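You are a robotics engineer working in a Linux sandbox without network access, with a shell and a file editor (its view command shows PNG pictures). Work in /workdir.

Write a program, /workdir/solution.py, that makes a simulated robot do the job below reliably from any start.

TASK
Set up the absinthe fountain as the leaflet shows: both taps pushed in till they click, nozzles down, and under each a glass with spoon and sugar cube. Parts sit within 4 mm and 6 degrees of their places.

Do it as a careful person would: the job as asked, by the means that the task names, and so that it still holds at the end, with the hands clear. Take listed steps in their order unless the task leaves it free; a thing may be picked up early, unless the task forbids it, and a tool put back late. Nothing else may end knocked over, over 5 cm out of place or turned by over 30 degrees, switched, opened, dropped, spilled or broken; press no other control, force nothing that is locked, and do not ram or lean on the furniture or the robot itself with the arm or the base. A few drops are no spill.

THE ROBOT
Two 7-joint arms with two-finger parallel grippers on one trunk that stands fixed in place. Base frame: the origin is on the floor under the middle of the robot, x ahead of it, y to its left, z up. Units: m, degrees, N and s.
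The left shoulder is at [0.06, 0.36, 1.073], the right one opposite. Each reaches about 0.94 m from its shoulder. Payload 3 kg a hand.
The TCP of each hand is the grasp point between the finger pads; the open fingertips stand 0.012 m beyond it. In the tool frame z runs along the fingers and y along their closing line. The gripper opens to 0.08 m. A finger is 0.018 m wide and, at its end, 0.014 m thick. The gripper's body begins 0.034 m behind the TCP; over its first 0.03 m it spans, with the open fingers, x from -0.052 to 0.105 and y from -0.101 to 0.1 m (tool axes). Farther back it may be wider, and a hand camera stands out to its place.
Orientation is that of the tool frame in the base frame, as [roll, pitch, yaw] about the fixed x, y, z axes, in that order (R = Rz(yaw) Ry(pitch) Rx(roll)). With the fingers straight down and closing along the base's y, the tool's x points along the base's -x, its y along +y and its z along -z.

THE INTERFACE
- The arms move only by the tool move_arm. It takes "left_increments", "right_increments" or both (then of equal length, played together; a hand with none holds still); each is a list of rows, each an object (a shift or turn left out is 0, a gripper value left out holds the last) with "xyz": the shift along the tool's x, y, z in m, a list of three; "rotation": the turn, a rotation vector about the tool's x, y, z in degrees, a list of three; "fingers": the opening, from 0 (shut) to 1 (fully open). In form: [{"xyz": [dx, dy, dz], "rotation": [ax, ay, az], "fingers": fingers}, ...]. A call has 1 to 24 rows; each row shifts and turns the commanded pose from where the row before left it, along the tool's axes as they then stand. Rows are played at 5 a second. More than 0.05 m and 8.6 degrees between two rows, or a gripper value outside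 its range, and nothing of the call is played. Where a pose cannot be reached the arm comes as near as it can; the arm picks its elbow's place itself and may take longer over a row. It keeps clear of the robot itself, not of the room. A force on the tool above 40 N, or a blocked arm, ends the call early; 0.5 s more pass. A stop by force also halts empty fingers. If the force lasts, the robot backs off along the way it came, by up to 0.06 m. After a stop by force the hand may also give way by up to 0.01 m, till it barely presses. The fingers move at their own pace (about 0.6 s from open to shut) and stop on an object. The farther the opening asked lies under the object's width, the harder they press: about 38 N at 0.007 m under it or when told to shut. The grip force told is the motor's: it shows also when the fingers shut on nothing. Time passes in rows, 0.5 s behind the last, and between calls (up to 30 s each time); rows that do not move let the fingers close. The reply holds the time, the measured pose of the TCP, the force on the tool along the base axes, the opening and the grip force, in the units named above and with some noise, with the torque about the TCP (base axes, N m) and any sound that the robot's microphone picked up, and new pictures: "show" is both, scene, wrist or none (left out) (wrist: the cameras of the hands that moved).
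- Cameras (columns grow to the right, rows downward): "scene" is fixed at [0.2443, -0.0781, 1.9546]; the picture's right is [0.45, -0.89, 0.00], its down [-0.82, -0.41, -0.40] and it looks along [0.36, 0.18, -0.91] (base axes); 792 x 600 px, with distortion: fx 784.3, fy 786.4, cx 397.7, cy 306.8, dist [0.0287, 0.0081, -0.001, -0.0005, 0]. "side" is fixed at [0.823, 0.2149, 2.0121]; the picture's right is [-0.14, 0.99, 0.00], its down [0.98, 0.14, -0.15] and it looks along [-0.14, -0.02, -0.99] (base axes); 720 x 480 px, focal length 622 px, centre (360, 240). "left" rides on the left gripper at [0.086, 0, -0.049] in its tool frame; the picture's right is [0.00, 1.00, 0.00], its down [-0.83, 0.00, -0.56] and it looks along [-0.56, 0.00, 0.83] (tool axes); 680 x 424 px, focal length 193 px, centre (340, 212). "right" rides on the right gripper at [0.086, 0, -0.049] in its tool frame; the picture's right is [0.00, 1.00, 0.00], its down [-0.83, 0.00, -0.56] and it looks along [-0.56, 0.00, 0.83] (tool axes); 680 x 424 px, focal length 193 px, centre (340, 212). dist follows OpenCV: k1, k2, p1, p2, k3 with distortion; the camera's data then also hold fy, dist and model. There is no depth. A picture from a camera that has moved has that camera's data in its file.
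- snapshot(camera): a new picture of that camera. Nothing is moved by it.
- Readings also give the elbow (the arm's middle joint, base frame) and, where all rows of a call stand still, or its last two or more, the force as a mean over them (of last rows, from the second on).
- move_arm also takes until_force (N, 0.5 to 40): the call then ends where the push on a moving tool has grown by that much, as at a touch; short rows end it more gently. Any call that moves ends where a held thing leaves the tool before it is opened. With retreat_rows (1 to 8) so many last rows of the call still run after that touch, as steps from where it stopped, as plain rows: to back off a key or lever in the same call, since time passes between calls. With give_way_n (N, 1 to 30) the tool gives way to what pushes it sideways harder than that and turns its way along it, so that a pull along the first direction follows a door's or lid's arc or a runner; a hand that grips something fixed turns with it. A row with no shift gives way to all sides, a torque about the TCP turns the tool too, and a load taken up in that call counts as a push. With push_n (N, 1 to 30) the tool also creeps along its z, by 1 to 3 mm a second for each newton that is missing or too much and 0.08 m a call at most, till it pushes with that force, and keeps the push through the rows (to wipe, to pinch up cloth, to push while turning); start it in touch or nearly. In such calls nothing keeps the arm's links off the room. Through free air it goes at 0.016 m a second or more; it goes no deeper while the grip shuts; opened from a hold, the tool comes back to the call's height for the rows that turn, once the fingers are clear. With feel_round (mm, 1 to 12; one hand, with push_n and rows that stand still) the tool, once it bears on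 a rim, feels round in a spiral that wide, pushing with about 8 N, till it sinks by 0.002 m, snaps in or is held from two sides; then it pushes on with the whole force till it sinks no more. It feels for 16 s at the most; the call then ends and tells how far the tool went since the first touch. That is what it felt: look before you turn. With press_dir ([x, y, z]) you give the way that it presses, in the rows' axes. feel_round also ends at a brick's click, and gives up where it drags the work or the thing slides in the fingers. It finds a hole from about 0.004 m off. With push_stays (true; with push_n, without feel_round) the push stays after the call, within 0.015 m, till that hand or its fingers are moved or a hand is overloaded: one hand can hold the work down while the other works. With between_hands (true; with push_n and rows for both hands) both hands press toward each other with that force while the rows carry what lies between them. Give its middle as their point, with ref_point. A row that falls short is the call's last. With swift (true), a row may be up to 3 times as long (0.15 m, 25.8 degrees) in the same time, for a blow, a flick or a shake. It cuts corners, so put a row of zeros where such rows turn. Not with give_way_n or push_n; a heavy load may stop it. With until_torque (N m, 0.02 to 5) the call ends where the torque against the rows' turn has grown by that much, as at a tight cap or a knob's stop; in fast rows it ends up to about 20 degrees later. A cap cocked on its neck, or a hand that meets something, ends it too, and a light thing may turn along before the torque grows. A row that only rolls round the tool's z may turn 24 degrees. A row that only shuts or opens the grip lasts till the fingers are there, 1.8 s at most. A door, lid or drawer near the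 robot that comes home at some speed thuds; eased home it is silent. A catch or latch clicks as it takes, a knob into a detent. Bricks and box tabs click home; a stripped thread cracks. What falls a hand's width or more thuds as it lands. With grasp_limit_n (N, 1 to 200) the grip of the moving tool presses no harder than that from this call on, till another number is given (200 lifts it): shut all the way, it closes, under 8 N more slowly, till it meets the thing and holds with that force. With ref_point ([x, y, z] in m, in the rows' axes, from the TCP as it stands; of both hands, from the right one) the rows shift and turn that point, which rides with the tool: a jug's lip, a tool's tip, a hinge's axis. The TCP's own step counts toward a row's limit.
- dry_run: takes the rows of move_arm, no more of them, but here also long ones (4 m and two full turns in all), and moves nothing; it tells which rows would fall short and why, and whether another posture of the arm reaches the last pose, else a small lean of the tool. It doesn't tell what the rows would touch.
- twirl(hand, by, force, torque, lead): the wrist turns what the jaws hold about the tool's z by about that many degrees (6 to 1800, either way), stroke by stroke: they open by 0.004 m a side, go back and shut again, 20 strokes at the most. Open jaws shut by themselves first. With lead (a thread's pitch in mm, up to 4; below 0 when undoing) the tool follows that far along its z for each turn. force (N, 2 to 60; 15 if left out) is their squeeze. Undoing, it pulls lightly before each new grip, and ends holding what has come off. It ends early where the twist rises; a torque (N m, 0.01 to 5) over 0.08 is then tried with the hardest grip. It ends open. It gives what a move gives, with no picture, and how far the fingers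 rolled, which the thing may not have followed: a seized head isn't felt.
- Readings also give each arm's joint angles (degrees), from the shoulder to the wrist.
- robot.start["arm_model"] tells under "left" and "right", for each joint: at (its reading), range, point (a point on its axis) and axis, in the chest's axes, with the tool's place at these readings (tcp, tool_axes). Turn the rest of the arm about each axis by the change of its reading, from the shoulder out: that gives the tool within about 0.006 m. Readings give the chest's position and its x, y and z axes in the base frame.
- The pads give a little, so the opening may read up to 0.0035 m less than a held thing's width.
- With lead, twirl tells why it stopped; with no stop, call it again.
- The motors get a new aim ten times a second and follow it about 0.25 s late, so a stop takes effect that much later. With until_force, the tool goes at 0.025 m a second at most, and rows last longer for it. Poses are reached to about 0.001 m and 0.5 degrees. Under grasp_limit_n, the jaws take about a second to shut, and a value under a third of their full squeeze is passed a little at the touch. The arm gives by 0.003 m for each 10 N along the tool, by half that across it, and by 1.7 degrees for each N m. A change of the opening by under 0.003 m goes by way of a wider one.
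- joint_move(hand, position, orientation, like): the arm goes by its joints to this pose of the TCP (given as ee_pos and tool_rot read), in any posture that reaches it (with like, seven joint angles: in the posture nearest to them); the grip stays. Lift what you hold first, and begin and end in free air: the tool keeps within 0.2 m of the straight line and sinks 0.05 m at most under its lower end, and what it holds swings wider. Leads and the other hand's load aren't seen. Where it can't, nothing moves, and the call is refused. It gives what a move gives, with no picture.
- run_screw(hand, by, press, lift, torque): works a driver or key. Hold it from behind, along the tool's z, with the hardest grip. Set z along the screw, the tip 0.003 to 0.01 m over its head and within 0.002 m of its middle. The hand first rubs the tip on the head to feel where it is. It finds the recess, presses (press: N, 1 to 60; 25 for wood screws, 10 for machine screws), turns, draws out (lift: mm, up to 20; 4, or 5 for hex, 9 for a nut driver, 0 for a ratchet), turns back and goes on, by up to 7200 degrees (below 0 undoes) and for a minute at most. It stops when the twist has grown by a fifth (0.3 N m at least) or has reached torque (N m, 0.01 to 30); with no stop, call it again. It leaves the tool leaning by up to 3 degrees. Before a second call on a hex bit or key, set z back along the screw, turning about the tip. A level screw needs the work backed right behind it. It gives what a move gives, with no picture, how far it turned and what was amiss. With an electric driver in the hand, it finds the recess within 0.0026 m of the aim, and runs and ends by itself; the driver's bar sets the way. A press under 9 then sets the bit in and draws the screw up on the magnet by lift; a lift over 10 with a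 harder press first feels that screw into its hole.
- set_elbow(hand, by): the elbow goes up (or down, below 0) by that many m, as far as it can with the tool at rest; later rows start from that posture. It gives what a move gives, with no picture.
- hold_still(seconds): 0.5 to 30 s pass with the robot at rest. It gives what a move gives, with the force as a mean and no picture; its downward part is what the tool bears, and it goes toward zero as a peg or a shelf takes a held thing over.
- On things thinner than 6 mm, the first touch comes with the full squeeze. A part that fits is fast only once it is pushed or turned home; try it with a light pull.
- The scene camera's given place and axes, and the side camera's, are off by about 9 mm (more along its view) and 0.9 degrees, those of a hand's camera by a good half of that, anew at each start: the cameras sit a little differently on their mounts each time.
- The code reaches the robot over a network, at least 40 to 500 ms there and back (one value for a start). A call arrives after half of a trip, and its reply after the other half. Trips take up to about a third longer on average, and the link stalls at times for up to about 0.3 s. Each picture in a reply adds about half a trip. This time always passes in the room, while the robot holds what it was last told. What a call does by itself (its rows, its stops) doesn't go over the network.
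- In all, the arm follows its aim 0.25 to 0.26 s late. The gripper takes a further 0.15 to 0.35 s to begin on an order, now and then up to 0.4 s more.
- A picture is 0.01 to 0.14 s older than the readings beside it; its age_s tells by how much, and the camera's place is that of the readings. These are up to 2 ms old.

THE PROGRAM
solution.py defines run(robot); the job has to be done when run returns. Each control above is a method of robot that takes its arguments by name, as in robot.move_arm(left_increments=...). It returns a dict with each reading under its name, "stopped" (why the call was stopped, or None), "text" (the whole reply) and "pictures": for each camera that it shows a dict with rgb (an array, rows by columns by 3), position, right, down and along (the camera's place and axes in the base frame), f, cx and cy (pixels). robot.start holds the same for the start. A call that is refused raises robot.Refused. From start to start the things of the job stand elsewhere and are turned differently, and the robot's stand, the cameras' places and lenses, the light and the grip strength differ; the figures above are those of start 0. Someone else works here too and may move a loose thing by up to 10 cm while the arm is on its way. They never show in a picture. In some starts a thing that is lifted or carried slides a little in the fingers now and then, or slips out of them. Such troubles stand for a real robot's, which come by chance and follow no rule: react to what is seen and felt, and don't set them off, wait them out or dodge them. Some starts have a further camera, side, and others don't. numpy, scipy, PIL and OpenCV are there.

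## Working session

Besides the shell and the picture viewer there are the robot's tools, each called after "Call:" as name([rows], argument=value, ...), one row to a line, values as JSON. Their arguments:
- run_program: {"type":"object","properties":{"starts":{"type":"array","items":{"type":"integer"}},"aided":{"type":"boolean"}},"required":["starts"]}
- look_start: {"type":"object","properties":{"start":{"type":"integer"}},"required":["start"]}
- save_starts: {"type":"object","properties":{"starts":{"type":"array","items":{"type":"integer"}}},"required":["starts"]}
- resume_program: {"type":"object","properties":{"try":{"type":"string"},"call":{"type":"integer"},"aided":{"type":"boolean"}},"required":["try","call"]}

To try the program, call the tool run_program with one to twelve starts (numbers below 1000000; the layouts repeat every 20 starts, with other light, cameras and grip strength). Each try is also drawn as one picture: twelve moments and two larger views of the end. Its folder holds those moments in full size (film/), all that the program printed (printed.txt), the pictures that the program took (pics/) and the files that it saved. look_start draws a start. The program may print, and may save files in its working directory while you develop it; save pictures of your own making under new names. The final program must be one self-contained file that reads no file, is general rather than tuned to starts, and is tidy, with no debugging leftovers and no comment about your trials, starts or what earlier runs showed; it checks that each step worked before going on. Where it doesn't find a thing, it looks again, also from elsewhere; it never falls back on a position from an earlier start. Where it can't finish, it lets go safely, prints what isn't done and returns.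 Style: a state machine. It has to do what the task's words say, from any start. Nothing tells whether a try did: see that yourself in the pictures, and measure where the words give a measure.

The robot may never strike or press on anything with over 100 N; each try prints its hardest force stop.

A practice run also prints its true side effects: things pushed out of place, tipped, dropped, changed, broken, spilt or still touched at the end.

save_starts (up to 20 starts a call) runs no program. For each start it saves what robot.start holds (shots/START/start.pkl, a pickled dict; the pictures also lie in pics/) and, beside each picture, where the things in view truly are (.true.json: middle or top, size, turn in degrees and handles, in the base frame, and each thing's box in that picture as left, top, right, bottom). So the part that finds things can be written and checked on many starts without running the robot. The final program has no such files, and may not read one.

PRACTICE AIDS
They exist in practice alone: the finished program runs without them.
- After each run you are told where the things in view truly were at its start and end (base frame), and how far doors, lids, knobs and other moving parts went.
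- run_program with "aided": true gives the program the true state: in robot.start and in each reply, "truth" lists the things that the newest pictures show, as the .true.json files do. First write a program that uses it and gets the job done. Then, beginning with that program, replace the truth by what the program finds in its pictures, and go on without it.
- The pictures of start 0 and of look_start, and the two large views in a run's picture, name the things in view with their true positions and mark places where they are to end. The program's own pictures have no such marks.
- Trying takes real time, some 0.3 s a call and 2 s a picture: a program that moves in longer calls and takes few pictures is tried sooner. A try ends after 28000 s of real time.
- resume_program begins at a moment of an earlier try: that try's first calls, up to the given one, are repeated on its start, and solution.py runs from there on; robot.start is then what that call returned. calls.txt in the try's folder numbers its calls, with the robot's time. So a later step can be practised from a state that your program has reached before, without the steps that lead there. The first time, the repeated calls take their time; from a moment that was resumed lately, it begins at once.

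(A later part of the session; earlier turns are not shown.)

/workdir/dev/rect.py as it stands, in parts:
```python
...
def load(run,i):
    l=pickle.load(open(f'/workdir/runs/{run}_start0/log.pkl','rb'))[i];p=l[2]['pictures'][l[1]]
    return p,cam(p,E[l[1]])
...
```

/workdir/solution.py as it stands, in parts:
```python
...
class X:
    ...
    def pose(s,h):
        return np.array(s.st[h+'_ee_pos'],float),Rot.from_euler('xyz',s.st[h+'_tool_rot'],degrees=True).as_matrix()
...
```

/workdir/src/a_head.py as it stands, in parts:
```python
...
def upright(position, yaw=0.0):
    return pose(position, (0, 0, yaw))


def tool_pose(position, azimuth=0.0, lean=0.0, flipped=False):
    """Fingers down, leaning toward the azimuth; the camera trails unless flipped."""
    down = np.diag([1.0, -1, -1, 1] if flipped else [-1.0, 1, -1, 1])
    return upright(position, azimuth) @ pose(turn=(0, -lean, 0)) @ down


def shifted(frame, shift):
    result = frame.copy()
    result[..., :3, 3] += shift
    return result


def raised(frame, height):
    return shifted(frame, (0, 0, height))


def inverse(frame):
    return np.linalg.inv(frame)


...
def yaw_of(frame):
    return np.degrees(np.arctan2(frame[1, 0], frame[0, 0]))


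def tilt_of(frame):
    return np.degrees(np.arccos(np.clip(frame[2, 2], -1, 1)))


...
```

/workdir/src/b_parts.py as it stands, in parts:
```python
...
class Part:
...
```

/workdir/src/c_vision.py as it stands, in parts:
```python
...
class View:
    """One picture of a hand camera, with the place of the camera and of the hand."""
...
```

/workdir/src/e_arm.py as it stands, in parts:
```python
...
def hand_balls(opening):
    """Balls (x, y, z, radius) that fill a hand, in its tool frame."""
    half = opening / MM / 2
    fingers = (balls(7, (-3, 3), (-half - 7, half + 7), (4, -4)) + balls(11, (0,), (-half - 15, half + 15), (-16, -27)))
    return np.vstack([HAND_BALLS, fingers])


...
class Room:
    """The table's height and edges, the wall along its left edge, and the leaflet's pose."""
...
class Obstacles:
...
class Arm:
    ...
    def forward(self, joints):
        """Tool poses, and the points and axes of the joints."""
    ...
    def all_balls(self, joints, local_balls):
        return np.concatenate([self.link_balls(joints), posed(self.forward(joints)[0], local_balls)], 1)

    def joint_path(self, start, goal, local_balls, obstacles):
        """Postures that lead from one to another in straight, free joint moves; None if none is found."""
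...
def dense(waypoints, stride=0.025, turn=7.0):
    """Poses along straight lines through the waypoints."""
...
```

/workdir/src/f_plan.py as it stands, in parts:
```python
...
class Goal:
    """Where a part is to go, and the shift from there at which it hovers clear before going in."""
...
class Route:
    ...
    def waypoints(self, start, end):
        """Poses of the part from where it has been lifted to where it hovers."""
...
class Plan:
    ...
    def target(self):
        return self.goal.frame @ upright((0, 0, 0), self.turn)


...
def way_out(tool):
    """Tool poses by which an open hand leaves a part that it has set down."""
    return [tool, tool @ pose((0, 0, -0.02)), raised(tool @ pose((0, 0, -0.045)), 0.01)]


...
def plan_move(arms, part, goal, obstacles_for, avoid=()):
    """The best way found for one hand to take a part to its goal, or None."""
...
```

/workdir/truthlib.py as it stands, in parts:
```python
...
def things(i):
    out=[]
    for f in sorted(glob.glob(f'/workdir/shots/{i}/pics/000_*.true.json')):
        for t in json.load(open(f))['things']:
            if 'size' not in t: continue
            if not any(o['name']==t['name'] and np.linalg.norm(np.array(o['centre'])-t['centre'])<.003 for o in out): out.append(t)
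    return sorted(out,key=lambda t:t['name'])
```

```bash
cd /workdir; for f in dv.py xlib.py plantest.py ba0.py e5.py e4.py rect.py show.py; do echo "#### $f"; cat dev/$f; done; cat truthlib.py
```

```text
#### dv.py
import sys,pickle,os
sys.path.insert(0,'/workdir');sys.path.insert(0,'/workdir/dev')
import glob
exec(''.join(open(f).read() for f in sorted(glob.glob('/workdir/src/*.py'))))
np.set_printoptions(precision=2,suppress=True,linewidth=200)
KIND={'fountain base':BASE,'fountain stem':STEM,'fountain globe':GLOBE,'ice basket':BASKET,'fountain lid':LID,'absinthe glass':GLASS,'absinthe spoon':SPOON,'sugar cube':CUBE,'fountain tap':TAP,'tap block':TAP_BLOCK,'spoon rest':SPOON_REST,'sugar dish':DISH}
def from_truth(t):
    k=KIND[t['name']];c=np.array(t['centre'],float);yaw=t['yaw']
    if k is SPOON: return Part(k,upright([c[0],c[1],t['foot_top_z'][0]],yaw+180)@pose((.030,0,0)))
    if k is TAP: return Part(k,upright([c[0],c[1],t['foot_top_z'][0]+.030],yaw+90)@pose((-.018,0,0)))
    return Part(k,upright([c[0],c[1],t['foot_top_z'][0]],yaw))
def truth_parts(start):
    import truthlib
    return [from_truth(t) for t in truthlib.things(start) if t['name'] in KIND]
def corr(e): return pose(np.array(e[:3])*MM,e[3:])
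def draw(view,parts,others=None,box=None,sc=3,focus=None):
    """overlay; picture turned upright"""
    pts=[]
    for p in parts:
        P,_,w=p.kind.outline(carry(inverse(p.frame),view.eye));P=carry(p.frame,P)
        uv,ins=view.project(P);ins&=~view.hidden(P,[o for o in (others or parts) if o is not p]);pts.append(uv[ins])
    if box is None:
        a=np.vstack(pts if focus is None else [pts[focus]])
        if len(a)==0: return np.zeros((10,10,3),np.uint8)
        box=np.r_[np.maximum(a.min(0)-10,0),np.minimum(a.max(0)+10,[680,424])].astype(int)
    if sc<0: sc=-sc/max(box[2]-box[0],box[3]-box[1])
    im=cv2.resize(view.rgb[box[1]:box[3],box[0]:box[2],::-1].copy(),None,fx=sc,fy=sc,interpolation=cv2.INTER_CUBIC)
    im=(255*(im/255.)**.75).astype(np.uint8)
    for uv in np.vstack(pts):
        q=((uv-box[:2]+.5)*sc-.5)*16;cv2.circle(im,(int(q[0]),int(q[1])),10,(255,0,255),-1,cv2.LINE_AA,4)
    return im[::-1,::-1].copy()
def sheet(ims,W=1500,f='/tmp/a.png'):
    rows=[[]];w=0
    for i in ims:
        if w+i.shape[1]>W and rows[-1]: rows.append([]);w=0
        rows[-1].append(i);w+=i.shape[1]+3
    R=[np.hstack([np.pad(i,((0,max(j.shape[0] for j in r)-i.shape[0]+3),(0,3),(0,0))) for i in r]) for r in rows]
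    W=max(r.shape[1] for r in R);cv2.imwrite(f,np.vstack([np.pad(r,((0,0),(0,W-r.shape[1]),(0,0))) for r in R]))
def xviews(run,E):
    L=pickle.load(open(f'/workdir/runs/{run}/log.pkl','rb'))
    return [View(h,r['pictures'][h],r.get(h+'_grip_width',.08),corr(E[h])) for t,h,r in L]
E0={'left':[-1.83,1.8,-1.33,-.24,.13,.15],'right':[-3.89,-8.38,-.45,-.06,.28,-.44]}
E6={'left':[-1.93,-1.01,5.65,.14,.39,.07],'right':[-4.02,.57,-1.99,-.25,.14,.17]}
def start_of(st): return pickle.load(open(f'/workdir/shots/{st%20}/start.pkl','rb'))
def arms_of(s):
    chest=pose(s['chest position']);chest[:3,:3]=np.transpose(s['chest axes'])
    return {h:Arm(s['arm_model'][h],chest) for h in HANDS}
DISHY={0:-.135,1:-.285,2:-.135,3:-.135,4:-.185,5:-.235,6:-.285,7:-.085,8:-.235,9:-.235,10:-.135,11:-.185,12:-.135,13:-.185,14:-.185,15:-.135,16:-.285,17:-.285,18:-.285,19:-.285}
def room_of(st):
    d=DISHY[st%20]
    return Room(.74,.52,d-.14,d+.87,upright((1.005,d+.295,.87))@pose(turn=(0,-60,0)))
#### xlib.py
import numpy as np, cv2, pickle, time
from scipy.spatial.transform import Rotation as Rot
np.set_printoptions(precision=4,suppress=True,linewidth=200)
def ori(az=0,tilt=0,roll=0):
    """fingers point down, leaned by tilt toward azimuth az; roll about the fingers"""
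    R0=np.diag([-1.,1,-1])
    return Rot.from_euler('z',az,degrees=True).as_matrix()@Rot.from_euler('y',-tilt,degrees=True).as_matrix()@R0@Rot.from_euler('z',roll,degrees=True).as_matrix()
class X:
    def __init__(s,robot):
        s.r=robot; s.st=robot.start; s.log=[]; s.cmd={h:s.pose(h) for h in ('left','right')}
    def pose(s,h):
        return np.array(s.st[h+'_ee_pos'],float),Rot.from_euler('xyz',s.st[h+'_tool_rot'],degrees=True).as_matrix()
    def rows(s,p0,R0,p1,R1,step=.04,ang=8):
        rv=Rot.from_matrix(R0.T@R1).as_rotvec()
        n=int(max(1,np.ceil(np.linalg.norm(p1-p0)/step),np.ceil(np.degrees(np.linalg.norm(rv))/ang)))
        out=[];R=R0
        for i in range(n):
            out.append({'xyz':(R.T@(p1-p0)/n).tolist(),'rotation':np.degrees(rv/n).tolist()})
            R=R@Rot.from_rotvec(rv/n).as_matrix()
        return out
    def go(s,h,p=None,R=None,step=.04,fingers=None,quiet=False,**k):
        p0,R0=s.cmd[h]
        p=p0 if p is None else np.array(p,float); R=R0 if R is None else R
        rows=s.rows(p0,R0,p,R,step)
        if fingers is not None: rows[0]['fingers']=fingers
        for i in range(0,len(rows),24):
            s.st=s.r.move_arm(**{h+'_increments':rows[i:i+24]},**k)
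            if s.st['stopped']: break
        p1,R1=s.pose(h); s.cmd[h]=(p1,R1) if s.st['stopped'] else (p,R)
        if not quiet: print(h,'go',p,'err',(p1-p)*1e3,'ang %.2f'%np.degrees(Rot.from_matrix(R.T@R1).magnitude()),'q',s.st[h+'_joint angles'],'F',s.st[h+'_force'],'w',s.st[h+'_grip_width'],'t',s.st['t'],s.st['stopped'] or '')
        return s.st
    def grip(s,h,w,**k):
        s.st=s.r.move_arm(**{h+'_increments':[{'fingers':w/.08}]},**k)
        print(h,'grip',w,'->',s.st[h+'_grip_width'],s.st[h+'_grasp_force'],'F',s.st[h+'_force'],s.st['stopped'] or '')
    def snap(s,c,tag=''):
        r=s.r.snapshot(camera=c); s.st={**s.st,**r}
        s.log.append((tag,c,dict(s.st)))
        return r['pictures'][c]
    def save(s): pickle.dump(s.log,open('log.pkl','wb'))
    def camgo(s,h,c,R):
        return s.go(h,np.array(c)-R@np.array([.086,0,-.049]),R)
def fine(x,h,p,R,n=2):
    x.go(h,p,R,quiet=True)
    for i in range(n):
        pm,Rm=x.pose(h);pc,Rc=x.cmd[h]
        x.go(h,pc+(np.array(p)-pm),R@Rm.T@Rc,quiet=True)
    print(' fine err',(x.pose(h)[0]-p)*1e3)
def rel(x,h,d,**k):
    r=x.go(h,x.cmd[h][0]+np.array(d),**k)
    if 'sound' in r['text']: print([l for l in r['text'].split('\n') if 'sound' in l])
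    return r
#### plantest.py
import time
exec(open('/workdir/dev/dv.py').read())
def goals(base):
    up=lambda z:np.array([0,0,z])
    B=base.frame if np.sin(np.radians(yaw_of(base.frame)))>0 else base.frame@upright((0,0,0),180)
    G=[(STEM,Goal(raised(B,.016),up(.034))),(GLOBE,Goal(raised(B,.141),up(.03))),(BASKET,Goal(raised(B,.211),up(.075))),(LID,Goal(raised(B,.281),up(.02)))]
    for k,z,h in ((GLASS,.016,.014),(SPOON,.115,.012),(CUBE,.117,.012)):
        for s in (1,-1): G.append((k,Goal(B@upright((s*.098,0,z),-90),up(h))))
    for s in (1,-1):
        f=B@upright((s*.098,0,.198),180*(s>0));G.append((TAP,Goal(f,-f[:3,0]*.022)))
    return G
def desc(p):
    t=p.part.frame@p.grasp.frame;u=p.target@p.grasp.frame
    az=lambda t:np.degrees(np.arctan2(-t[1,0],-t[0,0]))
    return f"{p.part.kind.name[:3]}:{p.hand[0].upper()}{180-tilt_of(t):.0f}({az(t):.0f}>{az(u):.0f}){p.cost:.1f}"
if __name__=='__main__':
  for st in map(int,sys.argv[1:]):
    arms=arms_of(start_of(st));room=room_of(st);P=truth_parts(st);base=[p for p in P if p.kind is BASE][0]
    out=[];t=time.time()
    for k,g in goals(base):
        pl=[plan_move(arms,p,g,lambda h:Obstacles(room,P)) for p in P if p.kind is k and not p.placed]
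        pl=[p for p in pl if p]
        if pl: p=min(pl,key=lambda p:p.cost);out.append(desc(p));part=p.part
        else: out.append(k.name.upper()+'!!');part=[p for p in P if p.kind is k and not p.placed][0]
        part.frame=g.frame;part.placed=True
    print(st,' '.join(out),'t%.0f'%(time.time()-t),flush=True)
#### ba0.py
import pickle,sys,cv2,numpy as np,time
from scipy.spatial.transform import Rotation as Rot
from scipy.optimize import least_squares
np.set_printoptions(precision=2,suppress=True,linewidth=200)
def cam(p,e):
    R=np.array([p['right'],p['down'],p['along']]).T
    U,_,V=np.linalg.svd(R);R=U@V
    return p['position']+R@e[:3],R@Rot.from_rotvec(e[3:6]).as_matrix()
def calib(pics,verbose=True):
    sift=cv2.SIFT_create(contrastThreshold=0.01)
    F=[]
    for h,p in pics:
        g=cv2.cvtColor(p['rgb'],cv2.COLOR_RGB2GRAY)
        k,d=sift.detectAndCompute(g,None)
        uv=np.array([q.pt for q in k])-0.25
        F.append((uv,np.sqrt(d/d.sum(1,keepdims=True))))
    pairs=[]
    for i in range(len(F)):
        for j in range(i):
            m=cv2.BFMatcher().knnMatch(F[i][1],F[j][1],2)
            m=np.array([(a.queryIdx,a.trainIdx) for a,b in m if a.distance<.8*b.distance])
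            a,b=F[i][0][m[:,0]],F[j][0][m[:,1]]
            ok=np.linalg.norm(a-b,axis=1)>3
            pairs.append((i,j,a[ok],b[ok]))
    def res(x,pp=False):
        C=[cam(p,x[:6] if h=='left' else x[6:12]) for h,p in pics];out=[];P=[]
        for i,j,a,b in pairs:
            f=pics[i][1]['f'];c0=np.array([340,212])+x[12]
            na=np.c_[(a-c0)/f,np.ones(len(a))];nb=np.c_[(b-c0)/f,np.ones(len(a))]
            t=C[j][0]-C[i][0];tx=np.array([[0,-t[2],t[1]],[t[2],0,-t[0]],[-t[1],t[0],0]])
            Em=C[i][1].T@tx@C[j][1]
            la=nb@Em.T;lb=na@Em
            out.append(f*(na*la).sum(1)/np.sqrt((la[:,:2]**2).sum(1)+(lb[:,:2]**2).sum(1)))
        return out if pp else np.concatenate(out)
    x=np.zeros(13);x[12]=-.5
    for th in (10,4,1.5,1.0):
        r=res(x,True);pairs=[(i,j,a[abs(q)<th],b[abs(q)<th]) for (i,j,a,b),q in zip(pairs,r)]
        s=least_squares(lambda y:res(np.r_[y,x[12]]),x[:12],loss='cauchy',f_scale=th/4,x_scale=1e-3);x[:12]=s.x
    r=res(x);cov=np.linalg.pinv(s.jac.T@s.jac)*r.var()
    u=np.tile([1e3]*3+[57.3]*3,2)
    if verbose: print(len(r),r.std(),'\n',x[:12]*u,'\n sd',np.sqrt(np.diag(cov))*u)
    return x
if __name__=='__main__':
  for d in sys.argv[1:]:
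    L=pickle.load(open(d+'/log.pkl','rb'))
    pics=[(l[1],l[2]['pictures'][l[1]]) for l in L]
    t=time.time();calib(pics);print(time.time()-t)
    calib(pics[:6]);calib(pics[6:])
#### e5.py
def run(robot):
    x=X(robot);h='left'
    def pp(name,P,Ra,Q,Rb,zl,lim=200):
        P=np.array(P);Q=np.array(Q)
        x.go(h,[P[0]-.04,P[1],1.1],Ra,quiet=True)
        x.go(h,P+[0,0,.06],Ra,quiet=True);x.snap(h,name)
        fine(x,h,P,Ra,1);x.snap(h,name)
        x.grip(h,0,grasp_limit_n=lim)
        x.go(h,[P[0],P[1],zl],Ra,quiet=True);print(robot.hold_still(seconds=1)['left_force']);x.snap(h,name)
        x.go(h,[Q[0],Q[1],zl],Rb,quiet=True)
        fine(x,h,Q,Rb);x.snap(h,name)
        rel(x,h,[0,0,-.1],until_force=6);print(x.pose(h)[0]);x.snap(h,name)
        x.grip(h,.08)
        rel(x,h,[0,0,.03],quiet=True)
        rel(x,h,[-.06,0,0],quiet=True);x.snap(h,name)
    pp('globe',[.755,.482,.869],ori(-26,15),[.762,.231,1.04],ori(5,15),1.06)
    R=ori(-5,45)
    x.go(h,[.66,.24,1.03],R,quiet=True)
    x.go(h,[.70,.237,.96],R,quiet=True);x.snap(h,'gside')
    x.go(h,[.66,.30,.98],ori(-40,45),quiet=True)
    x.go(h,[.77,.34,.98],ori(-95,45),quiet=True)
    x.go(h,[.769,.315,.955],ori(-95,45));x.snap(h,'socket')
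    x.go(h,[.77,.34,1.1],ori(-95,45),quiet=True)
    x.go(h,[.66,.36,1.1],ori(0,0),quiet=True)
    pp('basket',[.625,.391,.817],ori(0,15),[.762,.231,1.10],ori(0,15),1.11)
    pp('lid',[.735,.641,.779],ori(60,20),[.762,.231,1.085],ori(0,20),1.11)
    x.go(h,[.64,.24,1.09],R,quiet=True)
    x.go(h,[.70,.237,1.03],R,quiet=True);x.snap(h,'gside')
    x.go(h,[.60,.30,1.1],ori(0,0),quiet=True)
    x.save()
#### e4.py
def fine(x,h,p,R,n=2):
    x.go(h,p,R,quiet=True)
    for i in range(n):
        pm,Rm=x.pose(h);pc,Rc=x.cmd[h]
        x.go(h,pc+(np.array(p)-pm),R@Rm.T@Rc,quiet=True)
    print(' fine err',(x.pose(h)[0]-p)*1e3)
def rel(x,h,d,**k):
    r=x.go(h,x.cmd[h][0]+np.array(d),**k)
    if 'sound' in r['text']: print([l for l in r['text'].split('\n') if 'sound' in l])
    return r
def run(robot):
    x=X(robot);h='left'
    x.go('right',[.42,-.35,1.08],ori(0,0),quiet=True)
    # taps close up
    x.go(h,[.60,.228,.90],ori(0,25),quiet=True)
    x.go(h,[.625,.228,.80],ori(0,25),quiet=True);x.snap(h,'tap')
    x.go(h,[.69,.228,.90],ori(0,0),quiet=True)
    x.go(h,[.69,.228,.81],ori(0,0),quiet=True);x.snap(h,'tap')
    x.go(h,[.66,.19,.92],ori(0,0),quiet=True)
    x.go(h,[.63,.19,.92],ori(-90,10),quiet=True)
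    x.go(h,[.63,.18,.80],ori(-90,10),quiet=True);x.snap(h,'tap')
    x.go(h,[.63,.19,.92],ori(-90,10),quiet=True)
    x.go(h,[.76,.231,.92],ori(-5,20),quiet=True)
    x.go(h,[.79,.229,.80],ori(-5,20),quiet=True);x.snap(h,'base')
    x.go(h,[.80,.231,.95],ori(-5,20),quiet=True)
    x.go(h,[.59,.391,.92],ori(0,35),quiet=True)
    x.go(h,[.59,.391,.81],ori(0,35),quiet=True);x.snap(h,'basket')
    x.go(h,[.59,.391,.96],ori(0,35),quiet=True)
    x.go(h,[.66,.60,.96],ori(10,15),quiet=True)
    x.go(h,[.69,.61,.785],ori(10,15),quiet=True);x.snap(h,'lid')
    x.go(h,[.69,.61,.96],ori(10,15),quiet=True)
    R=ori(5,35)
    x.go(h,[.87,.591,.96],R)
    fine(x,h,[.896,.593,.877],R);x.snap(h,'stem')
    x.grip(h,0)
    rel(x,h,[0,0,.16]);print(robot.hold_still(seconds=1)['left_force'])
    R=ori(-5,35)
    x.go(h,[.762,.231,1.03],R)
    fine(x,h,[.762,.231,.925],R);x.snap(h,'stem')
    rel(x,h,[0,0,-.04],until_force=6);x.snap(h,'stem')
    print(x.st['text'])
    x.grip(h,.08)
    x.go(h,[.73,.234,.90],R,quiet=True);x.snap(h,'stem')
    x.go(h,[.72,.234,.86],R,quiet=True);x.snap(h,'stem')
    x.go(h,[.72,.234,.98],R,quiet=True)
    x.save()
#### rect.py
import sys;sys.path.insert(0,'/workdir/dev')
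import pickle,cv2,numpy as np
from ba0 import cam
E={'left':np.r_[np.array([-1.83,1.8,-1.33])/1e3,np.radians([-0.24,0.13,0.15])],'right':np.r_[np.array([-3.89,-8.38,-0.45])/1e3,np.radians([-0.06,0.28,-0.44])]}
def load(run,i):
    l=pickle.load(open(f'/workdir/runs/{run}_start0/log.pkl','rb'))[i];p=l[2]['pictures'][l[1]]
    return p,cam(p,E[l[1]])
def rect(run,i,o,ur,vr,res=.0002,U=None,V=(0,0,1),grid=10):
    p,(c,R)=load(run,i);o=np.array(o,float);V=np.array(V,float)
    if U is None:
        d=o-c;U=np.array([d[1],-d[0],0]);U/=np.linalg.norm(U)
    U=np.array(U,float)
    u=np.arange(ur[0],ur[1],res*1e3);v=np.arange(vr[1],vr[0],-res*1e3)
    P=o+u[None,:,None]*U*1e-3+v[:,None,None]*V*1e-3
    X=(P-c)@R;uv=(X[...,:2]/X[...,2:]*p['f']+[339.5,211.5]).astype(np.float32)
    im=cv2.remap(p['rgb'][...,::-1].copy(),uv[...,0],uv[...,1],cv2.INTER_CUBIC)
    im=(255*(im/255.)**.7).astype(np.uint8);ov=im.copy()
    for a in range(-300,300,grid):
        x=int(round((a-ur[0])/res/1e3));cv2.line(ov,(x,0),(x,9999),(255,255,0),1)
        y=int(round((vr[1]-a)/res/1e3));cv2.line(ov,(0,y),(9999,y),(255,255,0),1)
    im=cv2.addWeighted(im,.75,ov,.25,0)
    for a in range(-300,300,grid):
        x=int(round((a-ur[0])/res/1e3));y=int(round((vr[1]-a)/res/1e3))
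        cv2.putText(im,str(a),(x+1,im.shape[0]-3),0,.35,(0,255,255));cv2.putText(im,str(a),(1,y-2),0,.35,(0,255,255))
    return im
def cat(ims,f='/tmp/a.png'):
    H=max(i.shape[0] for i in ims);cv2.imwrite(f,np.hstack([np.pad(i,((0,H-i.shape[0]),(0,4),(0,0))) for i in ims]))
#### show.py
import pickle,cv2,numpy as np,sys
d=sys.argv[1];idx=[int(a) for a in sys.argv[2].split(',')];crop=[int(a) for a in sys.argv[3].split(',')] if len(sys.argv)>3 else [0,0,680,424]
sc=float(sys.argv[4]) if len(sys.argv)>4 else 1;nc=int(sys.argv[5]) if len(sys.argv)>5 else 2
L=pickle.load(open(d+'/log.pkl','rb'))
ims=[]
for i in idx:
    l=L[i];im=l[2]['pictures'][l[1]]['rgb'][::-1,::-1,::-1][crop[1]:crop[3],crop[0]:crop[2]]
    im=cv2.resize(im.copy(),None,fx=sc,fy=sc,interpolation=cv2.INTER_CUBIC);cv2.putText(im,f'{i} {l[0]}',(3,14),0,.5,(0,255,255));ims.append(im)
while len(ims)%nc: ims.append(ims[0]*0)
cv2.imwrite('/tmp/a.png',np.vstack([np.hstack(ims[i:i+nc]) for i in range(0,len(ims),nc)]))
import json,glob,pickle,numpy as np
def things(i):
    out=[]
    for f in sorted(glob.glob(f'/workdir/shots/{i}/pics/000_*.true.json')):
        for t in json.load(open(f))['things']:
            if 'size' not in t: continue
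            if not any(o['name']==t['name'] and np.linalg.norm(np.array(o['centre'])-t['centre'])<.003 for o in out): out.append(t)
    return sorted(out,key=lambda t:t['name'])
```

View /workdir/start0/pics/000_scene.png

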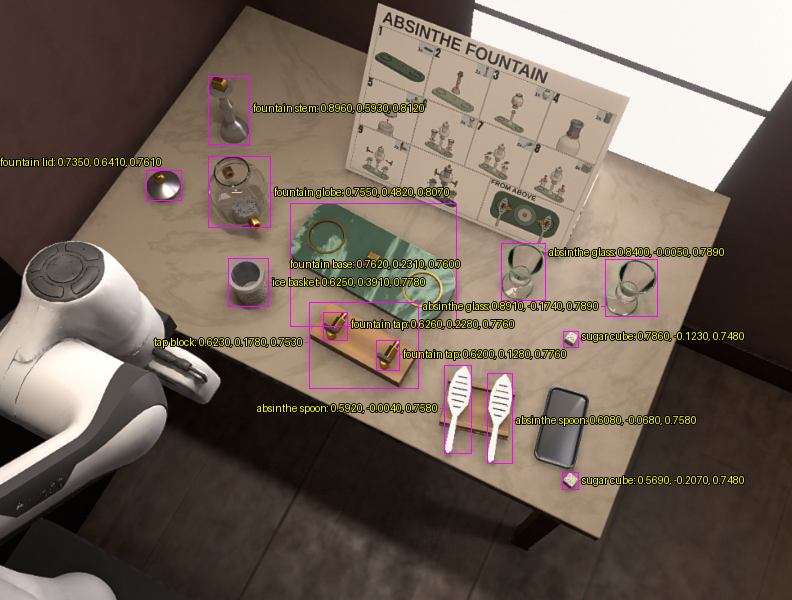

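```bash
cd /workdir; cat runs/007_start0/printed.txt | cut -c1-220 | tail -30; cat runs/007_start0/calls.txt | cut -c1-150 | tail -20; python3 -c "
import truthlib,json
for t in truthlib.things(0): print(json.dumps(t)[:330])"
```

```text
 fine err [0.4 0.3 0.7]
left grip 0 -> 0.0575 37.8 F [-0.9, 0.4, 2.0] 
[0.2, -0.2, -3.7]
 fine err [0.  0.1 0. ]
left go [0.7604 0.2307 0.9386] err [ 1.1 -0.1 73.7] ang 0.35 q [-29.8, 35.2, 49.8, 95.1, -39.9, 51.6, 38.9] F [0.6, 0.0, -1.5] w 0.0575 t 124.5 stopped in row 2 (left hand): the force on the tool changed by as much as wa
[0.7615 0.2306 1.0123]
left grip 0.08 -> 0.0797 0.1 F [0.0, -0.6, 0.8] 
left go [0.769 0.315 0.955] err [-73.8 -25.8  -1. ] ang 46.06 q [-37.7, 45.1, 41.1, 88.4, -158.9, -31.4, 102.7] F [-0.3, 1.0, 0.3] w 0.0797 t 138.1 
 fine err [ 0.8 -0.2  0.2]
left grip 0 -> 0.0535 38.4 F [0.0, 0.1, -0.4] 
[0.2, -0.1, -1.2]
 fine err [ 0.3 -0.9  0.2]
left go [0.763  0.2295 1.0005] err [-0.6  0.7 87. ] ang 0.50 q [-15.5, 24.0, 31.6, 91.4, -19.2, 54.1, 21.8] F [1.0, 0.3, 1.1] w 0.0534 t 165.5 stopped in row 1 (left hand): the force on the tool changed by as much as was
[0.7624 0.2302 1.0875]
left grip 0.08 -> 0.0798 0.0 F [0.2, -0.5, 0.5] 
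 fine err [0.3 0.6 0.3]
left grip 0 -> 0.0171 37.8 F [-0.3, -0.4, 0.3] 
[0.0, -0.3, -0.5]
 fine err [-0.3  0.1  0.4]
left go [0.7644 0.2321 0.9763] err [-2.7  1.2 59. ] ang 0.25 q [-16.8, 25.0, 31.4, 99.4, -25.2, 42.0, 26.2] F [-3.8, 0.9, 0.6] w 0.017 t 194.4 stopped in row 2 (left hand): the force on the tool changed by as much as was
[0.7617 0.2333 1.0353]
left grip 0.08 -> 0.0796 0.0 F [0.1, -0.7, 0.3] 
129 179.0 s snapshot
130 180.8 s move_arm
131 183.4 s move_arm
132 185.1 s hold_still
133 185.4 s snapshot
134 188.4 s move_arm
135 189.4 s move_arm
136 190.3 s move_arm
137 191.3 s move_arm
138 191.6 s snapshot
139 194.4 s move_arm
140 194.7 s snapshot
141 196.5 s move_arm
142 197.4 s move_arm
143 198.7 s move_arm
144 199.0 s snapshot
145 200.6 s move_arm
146 202.1 s move_arm
147 202.3 s snapshot
148 204.8 s move_arm
{"name": "absinthe glass", "centre": [0.84, -0.005, 0.789], "size": [0.06, 0.058, 0.099], "yaw": 127.0, "tilt": 0, "foot_top_z": [0.74, 0.839]}
{"name": "absinthe glass", "centre": [0.891, -0.174, 0.789], "size": [0.06, 0.058, 0.099], "yaw": 45.0, "tilt": 0, "foot_top_z": [0.74, 0.839], "box": [137, 301, 185, 346]}
{"name": "absinthe spoon", "centre": [0.592, -0.004, 0.758], "size": [0.148, 0.035, 0.002], "yaw": -166.0, "tilt": 0, "foot_top_z": [0.757, 0.759], "box": [156, 211, 204, 261]}
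{"name": "absinthe spoon", "centre": [0.608, -0.068, 0.758], "size": [0.148, 0.035, 0.002], "yaw": -166.0, "tilt": 0, "foot_top_z": [0.757, 0.759], "box": [128, 218, 180, 266]}
{"name": "fountain base", "centre": [0.762, 0.231, 0.76], "size": [0.29, 0.13, 0.04], "yaw": -95.0, "tilt": 0, "foot_top_z": [0.74, 0.78], "box": [245, 263, 354, 300]}
{"name": "fountain globe", "centre": [0.755, 0.482, 0.807], "size": [0.1, 0.1, 0.135], "yaw": -126.0, "tilt": 0, "foot_top_z": [0.74, 0.875], "box": [376, 272, 421, 337]}
{"name": "fountain lid", "centre": [0.735, 0.641, 0.761], "size": [0.06, 0.06, 0.043], "yaw": -140.0, "tilt": 0, "foot_top_z": [0.74, 0.783], "box": [447, 268, 465, 280]}
{"name": "fountain stem", "centre": [0.896, 0.593, 0.812], "size": [0.054, 0.054, 0.145], "yaw": 95.0, "tilt": 0, "foot_top_z": [0.74, 0.885], "box": [419, 301, 444, 362]}
{"name": "fountain tap", "centre": [0.626, 0.228, 0.776], "size": [0.024, 0.059, 0.051], "yaw": -93.0, "tilt": 90, "foot_top_z": [0.746, 0.805], "box": [279, 244, 293, 263]}
{"name": "fountain tap", "centre": [0.62, 0.128, 0.776], "size": [0.024, 0.059, 0.051], "yaw": -93.0, "tilt": 90, "foot_top_z": [0.746, 0.805], "box": [228, 242, 248, 262]}
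{"name": "ice basket", "centre": [0.625, 0.391, 0.778], "size": [0.058, 0.057, 0.077], "yaw": -50.0, "tilt": 0, "foot_top_z": [0.74, 0.817], "box": [350, 237, 379, 279]}
{"name": "sugar cube", "centre": [0.786, -0.123, 0.748], "size": [0.016, 0.016, 0.016], "yaw": -98.0, "tilt": 0, "foot_top_z": [0.74, 0.756], "box": [168, 284, 179, 292]}
{"name": "sugar cube", "centre": [0.569, -0.207, 0.748], "size": [0.016, 0.016, 0.016], "yaw": -106.0, "tilt": 0, "foot_top_z": [0.74, 0.756], "box": [76, 222, 95, 233]}
{"name": "tap block", "centre": [0.623, 0.178, 0.753], "size": [0.17, 0.064, 0.026], "yaw": -93.0, "tilt": 0, "foot_top_z": [0.74, 0.766], "box": [225, 231, 307, 262]}
```

```bash
cd /workdir; cat > src/g_hand.py <<'EOF'
# ---------------------------------------------------------------- driving a hand

class Setback(Exception):
    """A step did not go as planned."""


class Hand:
    """One arm of the robot with its gripper and camera. Moves start from the measured pose."""

    def __init__(self, robot, name, readings):
        self.robot, self.name, self.readings = robot, name, readings
        chest = pose(readings["chest position"])
        chest[:3, :3] = np.transpose(readings["chest axes"])
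        self.arm = Arm(readings["arm_model"][name], chest)
        self.correction = np.eye(4)

    def reading(self, name):
        return np.array(self.readings[f"{self.name}_{name}"], float)

    @property
    def tool(self):
        frame = pose(self.reading("ee_pos"))
        frame[:3, :3] = Rotation.from_euler("xyz", self.reading("tool_rot"), degrees=True).as_matrix()
        return frame

    @property
    def joints(self):
        return self.reading("joint angles")

    @property
    def width(self):
        return float(self.reading("grip_width"))

    def balls(self):
        return self.arm.all_balls(self.joints[None], hand_balls(self.width))[0]

    def call(self, control, **arguments):
        reply = getattr(self.robot, control)(**arguments)
        self.readings.update(reply)
        return reply

    def play(self, rows, **options):
        """Play rows in as few calls as may be; gives the reason if they were stopped."""
        for index in range(0, len(rows), 24):
            reply = self.call("move_arm", **{f"{self.name}_increments": rows[index:index + 24]}, **options)
            if reply["stopped"]:
                return reply["stopped"]
        return None

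    def rows(self, waypoints, stride):
        path = dense([self.tool, *waypoints], stride, min(7.5, 400 * stride))
        return [{"xyz": step[:3, 3].tolist(),
                 "rotation": Rotation.from_matrix(step[:3, :3]).as_rotvec(degrees=True).tolist()}
                for step in inverse(path[:-1]) @ path[1:]]

    def move(self, *waypoints, stride=0.025):
        """Move along straight lines through free air."""
        stopped = self.play(self.rows(waypoints, stride))
        distance, angle = gap(self.tool, waypoints[-1])
        if stopped or distance > 8 * MM or angle > 4:
            raise Setback(f"the {self.name} hand did not get through ({stopped or 'it fell short'})")

    def settle(self, goal, tolerance=0.35 * MM):
        """Take up what the arm has missed of a pose."""
        for _ in range(4):
            distance, angle = gap(self.tool, goal)
            if distance < tolerance and angle < 0.3:
                return
            self.move(goal, stride=0.012)

    def feel(self, shift, force, stride=0.004, **options):
        """Move until the push has grown by the force; tells whether it did."""
        return bool(self.play(self.rows([shifted(self.tool, shift)], stride), until_force=force, **options))

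    def set_fingers(self, width, **options):
        self.play([{"fingers": float(np.clip(width / 0.08, 0, 1))}], **options)

    def take_posture(self, joints):
        """Go to a posture along a straight line of the joints."""
        for step in np.linspace(self.joints, joints, int(np.abs(joints - self.joints).max() / 45) + 2)[1:]:
            tool = self.arm.forward(step[None])[0][0]
            turn = Rotation.from_matrix(tool[:3, :3]).as_euler("xyz", degrees=True)
            try:
                reply = self.call("joint_move", hand=self.name, position=tool[:3, 3].tolist(),
                                  orientation=turn.tolist(), like=step.tolist())
            except self.robot.Refused as refusal:
                raise Setback(f"the {self.name} arm could not take its posture ({refusal})") from None
            if reply["stopped"]:
                raise Setback(f"the {self.name} arm was stopped ({reply['stopped']})")

    def force(self):
        self.call("hold_still", seconds=0.6)
        return self.reading("force")

    def look(self):
        self.call("hold_still", seconds=0.5)
        picture = self.robot.snapshot(camera=self.name)["pictures"][self.name]
        return View(self.name, picture, self.width, self.correction)


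EOF
cat > dev/y1.py <<'EOF'
import pickle
np.set_printoptions(precision=2,suppress=True,linewidth=200)
KIND={'fountain base':BASE,'fountain stem':STEM,'fountain globe':GLOBE,'ice basket':BASKET,'fountain lid':LID,'absinthe glass':GLASS,'absinthe spoon':SPOON,'sugar cube':CUBE,'fountain tap':TAP,'tap block':TAP_BLOCK,'spoon rest':SPOON_REST,'sugar dish':DISH}
def from_truth(t):
    k=KIND[t['name']];c=np.array(t['centre'],float);yaw=t['yaw']
    if k is SPOON: return Part(k,upright([c[0],c[1],t['foot_top_z'][0]],yaw+180)@pose((.030,0,0)))
    if k is TAP: return Part(k,upright([c[0],c[1],t['foot_top_z'][0]+.030],yaw+90)@pose((-.018,0,0)))
    return Part(k,upright([c[0],c[1],t['foot_top_z'][0]],yaw))
def goals(base):
    up=lambda z:np.array([0,0,z])
    B=base.frame if np.sin(np.radians(yaw_of(base.frame)))>0 else base.frame@upright((0,0,0),180)
    G=[(STEM,Goal(raised(B,.016),up(.034))),(GLOBE,Goal(raised(B,.141),up(.03))),(BASKET,Goal(raised(B,.211),up(.075))),(LID,Goal(raised(B,.281),up(.02)))]
    for k,z,h in ((GLASS,.016,.014),(SPOON,.115,.012),(CUBE,.117,.012)):
        for s in (1,-1): G.append((k,Goal(B@upright((s*.098,0,z),-90),up(h))))
    for s in (1,-1):
        f=B@upright((s*.098,0,.198),180*(s>0));G.append((TAP,Goal(f,-f[:3,0]*.022)))
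    return G
def desc(p):
    t=p.part.frame@p.grasp.frame;u=p.target@p.grasp.frame
    az=lambda t:np.degrees(np.arctan2(-t[1,0],-t[0,0]))
    return f"{p.part.kind.name[:3]}:{p.hand[0].upper()}{180-tilt_of(t):.0f}({az(t):.0f}>{az(u):.0f}){p.cost:.1f}"
LOG=[]
def snap(h,tag):
    h.call('hold_still',seconds=.5);r=h.robot.snapshot(camera=h.name);LOG.append((tag,h.name,{**{k:v for k,v in h.readings.items() if k!='arm_model'},**r}))
def truth(robot,name):
    return [(t['centre'],t['yaw'],t['tilt'],t['foot_top_z']) for t in robot.snapshot(camera='side')['truth'] if KIND.get(t['name']) is name]
EOF
cat > dev/y2.py <<'EOF'
def run(robot):
  try:
    R=dict(robot.start);H={h:Hand(robot,h,R) for h in HANDS};arms={h:H[h].arm for h in HANDS}
    P=[from_truth(t) for t in R['truth'] if t['name'] in KIND and 'size' in t]
    print(len(P))
    d=-.135;room=Room(.74,.52,d-.14,d+.87,upright((1.005,d+.295,.87))@pose(turn=(0,-60,0)))
    base=[p for p in P if p.kind is BASE][0]
    H['left'].move(tool_pose((.42,.33,1.08)));H['right'].move(tool_pose((.42,-.35,1.08)))
    park={h:H[h].joints for h in HANDS}
    last=None
    for k,g in goals(base):
        pl=[plan_move(arms,p,g,lambda h:Obstacles(room,P)) for p in P if p.kind is k and not p.placed]
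        p=min([p for p in pl if p],key=lambda p:p.cost);print(desc(p),R['t'])
        h=H[p.hand];part=p.part
        def travel(h,q):
            for w in h.arm.joint_path(h.joints,q,hand_balls(h.width),Obstacles(room,P)): h.take_posture(w)
            print('  dq',h.joints-q,R['t'])
        if last and last is not h: travel(last,park[last.name])
        last=h
        travel(h,p.posture);h.set_fingers(p.grasp.opening)
        G=part.frame@p.grasp.frame
        h.settle(raised(G,LOOK_HEIGHT));snap(h,k.name+' look')
        h.move(raised(G,.02));h.move(G,stride=.01);h.settle(G);snap(h,k.name+' at')
        h.set_fingers(0,grasp_limit_n=15 if k in(CUBE,GLASS) else 200)
        W=[w@p.grasp.frame for w in p.route.waypoints(part.frame,shifted(p.target,g.hover))]
        h.move(raised(G,FIRST_LIFT),stride=.01);print('  w',h.width,h.force());snap(h,k.name+' held')
        h.move(*W);h.settle(W[-1]);snap(h,k.name+' hover')
        if k is TAP: break
        t=h.feel(-g.hover-(0,0,.02),4 if k not in(CUBE,SPOON) else 2)
        print('  seat',t,(h.tool@inverse(p.grasp.frame))[:3,3]*1e3-p.target[:3,3]*1e3,h.reading('force'),[l for l in R['text'].split('\n') if 'sound' in l.lower()])
        h.set_fingers(p.grasp.release);h.move(*way_out(h.tool)[1:],stride=.012);snap(h,k.name+' out')
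        print('  truth',truth(robot,k),g.frame[:3,3]*1e3)
        part.frame=g.frame;part.placed=True
  finally: pickle.dump(LOG,open('log.pkl','wb'))
EOF
cat src/*.py dev/y1.py dev/y2.py > solution.py; python3 -c "import solution"
```

```text
(no output)
```

Call:
run_program(starts=[0], aided=true)

```text
start 0: the program ran to its end; ended at 521 s after 384 calls; force stops 0; side effects: fountain tap a is still touched; picture: runs/008_start0/film.png
truly, at the start (base frame, m): fountain base middle [0.762, 0.231, 0.76], turned -95.0 degrees; fountain stem middle [0.896, 0.593, 0.812], turned 95.0 degrees; fountain globe middle [0.755, 0.482, 0.807], turned -126.0 degrees; ice basket middle [0.625, 0.391, 0.778], turned -50.0 degrees; fountain lid middle [0.735, 0.641, 0.761], turned -140.0 degrees; absinthe glass middle [0.84, -0.005, 0.789], turned 127.0 degrees; absinthe spoon middle [0.592, -0.004, 0.758], turned -166.0 degrees; sugar cube middle [0.786, -0.123, 0.748], turned -98.0 degrees; absinthe glass middle [0.891, -0.174, 0.789], turned 45.0 degrees; absinthe spoon middle [0.608, -0.068, 0.758], turned -166.0 degrees; sugar cube middle [0.569, -0.207, 0.748], turned -106.0 degrees; fountain tap middle [0.626, 0.228, 0.776], turned -93.0 degrees; fountain tap middle [0.62, 0.128, 0.776], turned -93.0 degrees; tap block middle [0.623, 0.178, 0.753], turned -93.0 degrees
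truly, at the end (base frame, m): fountain base middle [0.762, 0.231, 0.76], turned -95.0 degrees; fountain stem middle [0.762, 0.231, 0.828], turned 85.0 degrees; fountain globe middle [0.762, 0.231, 0.948], turned -95.0 degrees; ice basket middle [0.762, 0.231, 0.989], turned -49.0 degrees; fountain lid middle [0.762, 0.232, 1.041], turned -139.0 degrees; absinthe glass middle [0.77, 0.329, 0.805], turned 100.0 degrees; absinthe spoon middle [0.742, 0.332, 0.856], turned 175.0 degrees; sugar cube middle [0.753, 0.133, 0.865], turned -95.0 degrees; absinthe glass middle [0.755, 0.134, 0.805], turned 54.0 degrees; absinthe spoon middle [0.724, 0.137, 0.856], turned 175.0 degrees; sugar cube middle [0.545, -0.134, 0.748], turned -107.0 degrees; fountain tap middle [0.771, 0.332, 0.938], turned 175.0 degrees; fountain tap middle [0.62, 0.128, 0.776], turned -93.0 degrees; tap block middle [0.623, 0.178, 0.753], turned -93.0 degrees; leaflet middle [1.012, 0.159, 0.873], turned -89.0 degrees; sugar dish middle [0.643, -0.164, 0.744], turned 9.0 degrees
.14 -0.02 -0.21 -0.07  0.39 -0.04 -0.37] 101.8
  w 0.0568 [ 0.4  0.8 -0.8]
  seat True [-1.14 -0.75 -0.1 ] [-0.5 -0.7  1.3] []
  truth [([0.761, 0.23, 0.989], -50.0, 0, [0.951, 1.028])] [762. 231. 951.]
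lid:L0(55>55)2.0 142.6
  dq [-1.14 -0.73  1.92  0.01 -2.03 -0.86  0.97] 153.9
  w 0.0169 [ 0.8 -0.1 -1.3]
  seat True [ 0.17  0.25 -0.6 ] [0.7 0.5 1.3] []
  truth [([0.762, 0.232, 1.041], -139.0, 0, [1.02, 1.063])] [ 762.  231. 1021.]
gla:L36(-38>-65)3.7 193.5
  dq [-0.19 -0.    0.25 -0.06 -0.58  0.03  0.48] 204.5
  w 0.0591 [ 0.4 -0.1 -1.4]
  seat True [ 0.5  -0.35 -0.3 ] [-0.2  0.8 -0.4] []
  truth [([0.77, 0.329, 0.805], 100.0, 0, [0.756, 0.855]), ([0.891, -0.174, 0.789], 45.0, 0, [0.74, 0.839])] [770.54 328.63 756.  ]
gla:R36(45>55)2.3 241.8
  dq [ 0.2  0.  -0.2  0.1 -0.1 -0.3 -0.1] 249.1
  dq [-0.71  0.16  1.02 -0.34 -1.48  0.11  0.92] 254.6
  w 0.0585 [-0.9 -0.2 -1.1]
  seat True [ 0.9  -0.13  0.2 ] [ 0.4  0.  -0.6] []
  truth [([0.77, 0.329, 0.805], 100.0, 0, [0.756, 0.855]), ([0.755, 0.134, 0.805], 54.0, 0, [0.756, 0.855])] [753.46 133.37 756.  ]
spo:L10(14>-5)3.9 291.1
  dq [ 1.5  0.2 -1.3  0.  -0.6 -0.2  0.6] 298.6
  dq [ 1.45  0.11 -1.27 -0.15  1.25  0.14 -0.81] 302.3
  w 0.0086 [-0.2  0.1 -0.4]
  seat True [ 0.9   0.58 -0.68] [-0.2  0.  -1.1] []
  truth [([0.741, 0.332, 0.856], 175.0, 0, [0.855, 0.857]), ([0.608, -0.068, 0.758], -166.0, 0, [0.757, 0.759])] [770.54 328.63 855.  ]
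spo:L10(14>-5)3.1 336.9
  dq [ 0.17  0.13 -0.12 -0.09 -0.17  0.03  0.19] 344.4
  w 0.0091 [-0.4  1.2  0. ]
  seat True [ 0.47  1.19 -0.97] [ 0.1 -0.5 -0.1] []
  truth [([0.741, 0.332, 0.856], 175.0, 0, [0.855, 0.857]), ([0.724, 0.137, 0.856], 175.0, 0, [0.855, 0.857])] [753.46 133.37 855.  ]
cub:L24(-106>-95)4.5 375.7
  dq [-1.68  0.09  2.25  0.01 -2.24 -0.75  0.93] 387.2
  w 0.0 [-0.2  0.5 -0.5]
  seat True [ 0.36 -0.83 -2.52] [-0.5 -0.1  0.8] []
  truth [([0.786, -0.123, 0.748], -98.0, 0, [0.74, 0.756]), ([0.545, -0.134, 0.748], -107.0, 0, [0.74, 0.756])] [770.54 328.63 857.  ]
cub:R48(-98>-95)3.7 429.8
  dq [ 0.2  0.  -0.3  0.   0.   0.   0.1] 437.6
  dq [-0.9   0.11  1.13 -0.05 -1.02 -0.46  0.49] 443.1
  w 0.0157 [ 0.2 -0.7 -0.7]
  seat True [ 0.14  0.19 -0.02] [ 0.5  0.3 -0.4] []
  truth [([0.753, 0.133, 0.865], -95.0, 0, [0.857, 0.873]), ([0.545, -0.134, 0.748], -107.0, 0, [0.74, 0.756])] [753.46 133.37 857.  ]
tap:L24(-3>-95)2.7 478.2
  dq [ 1.4  0.1 -1.2  0.1 -0.7 -0.2  0.8] 487.0
  dq [-0.41 -0.22  0.06  0.04 -1.74  0.41  1.19] 490.6
  w 0.0159 [-0.4  1.3 -0.1]
```

```bash
cd /workdir; head -22 runs/008_start0/printed.txt; tail -4 runs/008_start0/calls.txt; grep -c . runs/008_start0/calls.txt; python3 - <<'EOF'
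import pickle
L=pickle.load(open('runs/008_start0/log.pkl','rb'))
print([(i,l[0]) for i,l in enumerate(L)])
EOF
```

```text
14
ste:L36(5>-5)2.9 3.8
  dq [ 0.21  0.16 -0.38 -0.38  0.36  0.32  0.11] 9.7
  w 0.0219 [-0.7  0.  -2.7]
  seat True [0.36 0.18 0.6 ] [-0.3  0.1 -2.7] []
  truth [([0.762, 0.231, 0.828], 85.0, 0, [0.756, 0.901])] [762. 231. 756.]
glo:L0(-96>-65)2.6 45.0
  dq [ 0.27  0.03 -0.37 -0.04  0.56  0.1  -0.37] 55.7
  w 0.0584 [ 0.   0.2 -3.6]
  seat True [-0.51 -0.5  -0.5 ] [ 0.3  0.1 -2.9] []
  truth [([0.762, 0.231, 0.948], -95.0, 0, [0.881, 1.016])] [762. 231. 881.]
bas:L0(85>85)2.5 90.7
  dq [ 0.14 -0.02 -0.21 -0.07  0.39 -0.04 -0.37] 101.8
  w 0.0568 [ 0.4  0.8 -0.8]
  seat True [-1.14 -0.75 -0.1 ] [-0.5 -0.7  1.3] []
  truth [([0.761, 0.23, 0.989], -50.0, 0, [0.951, 1.028])] [762. 231. 951.]
lid:L0(55>55)2.0 142.6
  dq [-1.14 -0.73  1.92  0.01 -2.03 -0.86  0.97] 153.9
  w 0.0169 [ 0.8 -0.1 -1.3]
  seat True [ 0.17  0.25 -0.6 ] [0.7 0.5 1.3] []
  truth [([0.762, 0.232, 1.041], -139.0, 0, [1.02, 1.063])] [ 762.  231. 1021.]
gla:L36(-38>-65)3.7 193.5
381 518.7 s move_arm
382 519.6 s move_arm
383 520.9 s hold_still
384 521.1 s snapshot
384
[(0, 'stem look'), (1, 'stem at'), (2, 'stem held'), (3, 'stem hover'), (4, 'stem out'), (5, 'globe look'), (6, 'globe at'), (7, 'globe held'), (8, 'globe hover'), (9, 'globe out'), (10, 'basket look'), (11, 'basket at'), (12, 'basket held'), (13, 'basket hover'), (14, 'basket out'), (15, 'lid look'), (16, 'lid at'), (17, 'lid held'), (18, 'lid hover'), (19, 'lid out'), (20, 'glass look'), (21, 'glass at'), (22, 'glass held'), (23, 'glass hover'), (24, 'glass out'), (25, 'glass look'), (26, 'glass at'), (27, 'glass held'), (28, 'glass hover'), (29, 'glass out'), (30, 'spoon look'), (31, 'spoon at'), (32, 'spoon held'),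 (33, 'spoon hover'), (34, 'spoon out'), (35, 'spoon look'), (36, 'spoon at'), (37, 'spoon held'), (38, 'spoon hover'), (39, 'spoon out'), (40, 'cube look'), (41, 'cube at'), (42, 'cube held'), (43, 'cube hover'), (44, 'cube out'), (45, 'cube look'), (46, 'cube at'), (47, 'cube held'), (48, 'cube hover'), (49, 'cube out'), (50, 'tap look'), (51, 'tap at'), (52, 'tap held'), (53, 'tap hover')]
```

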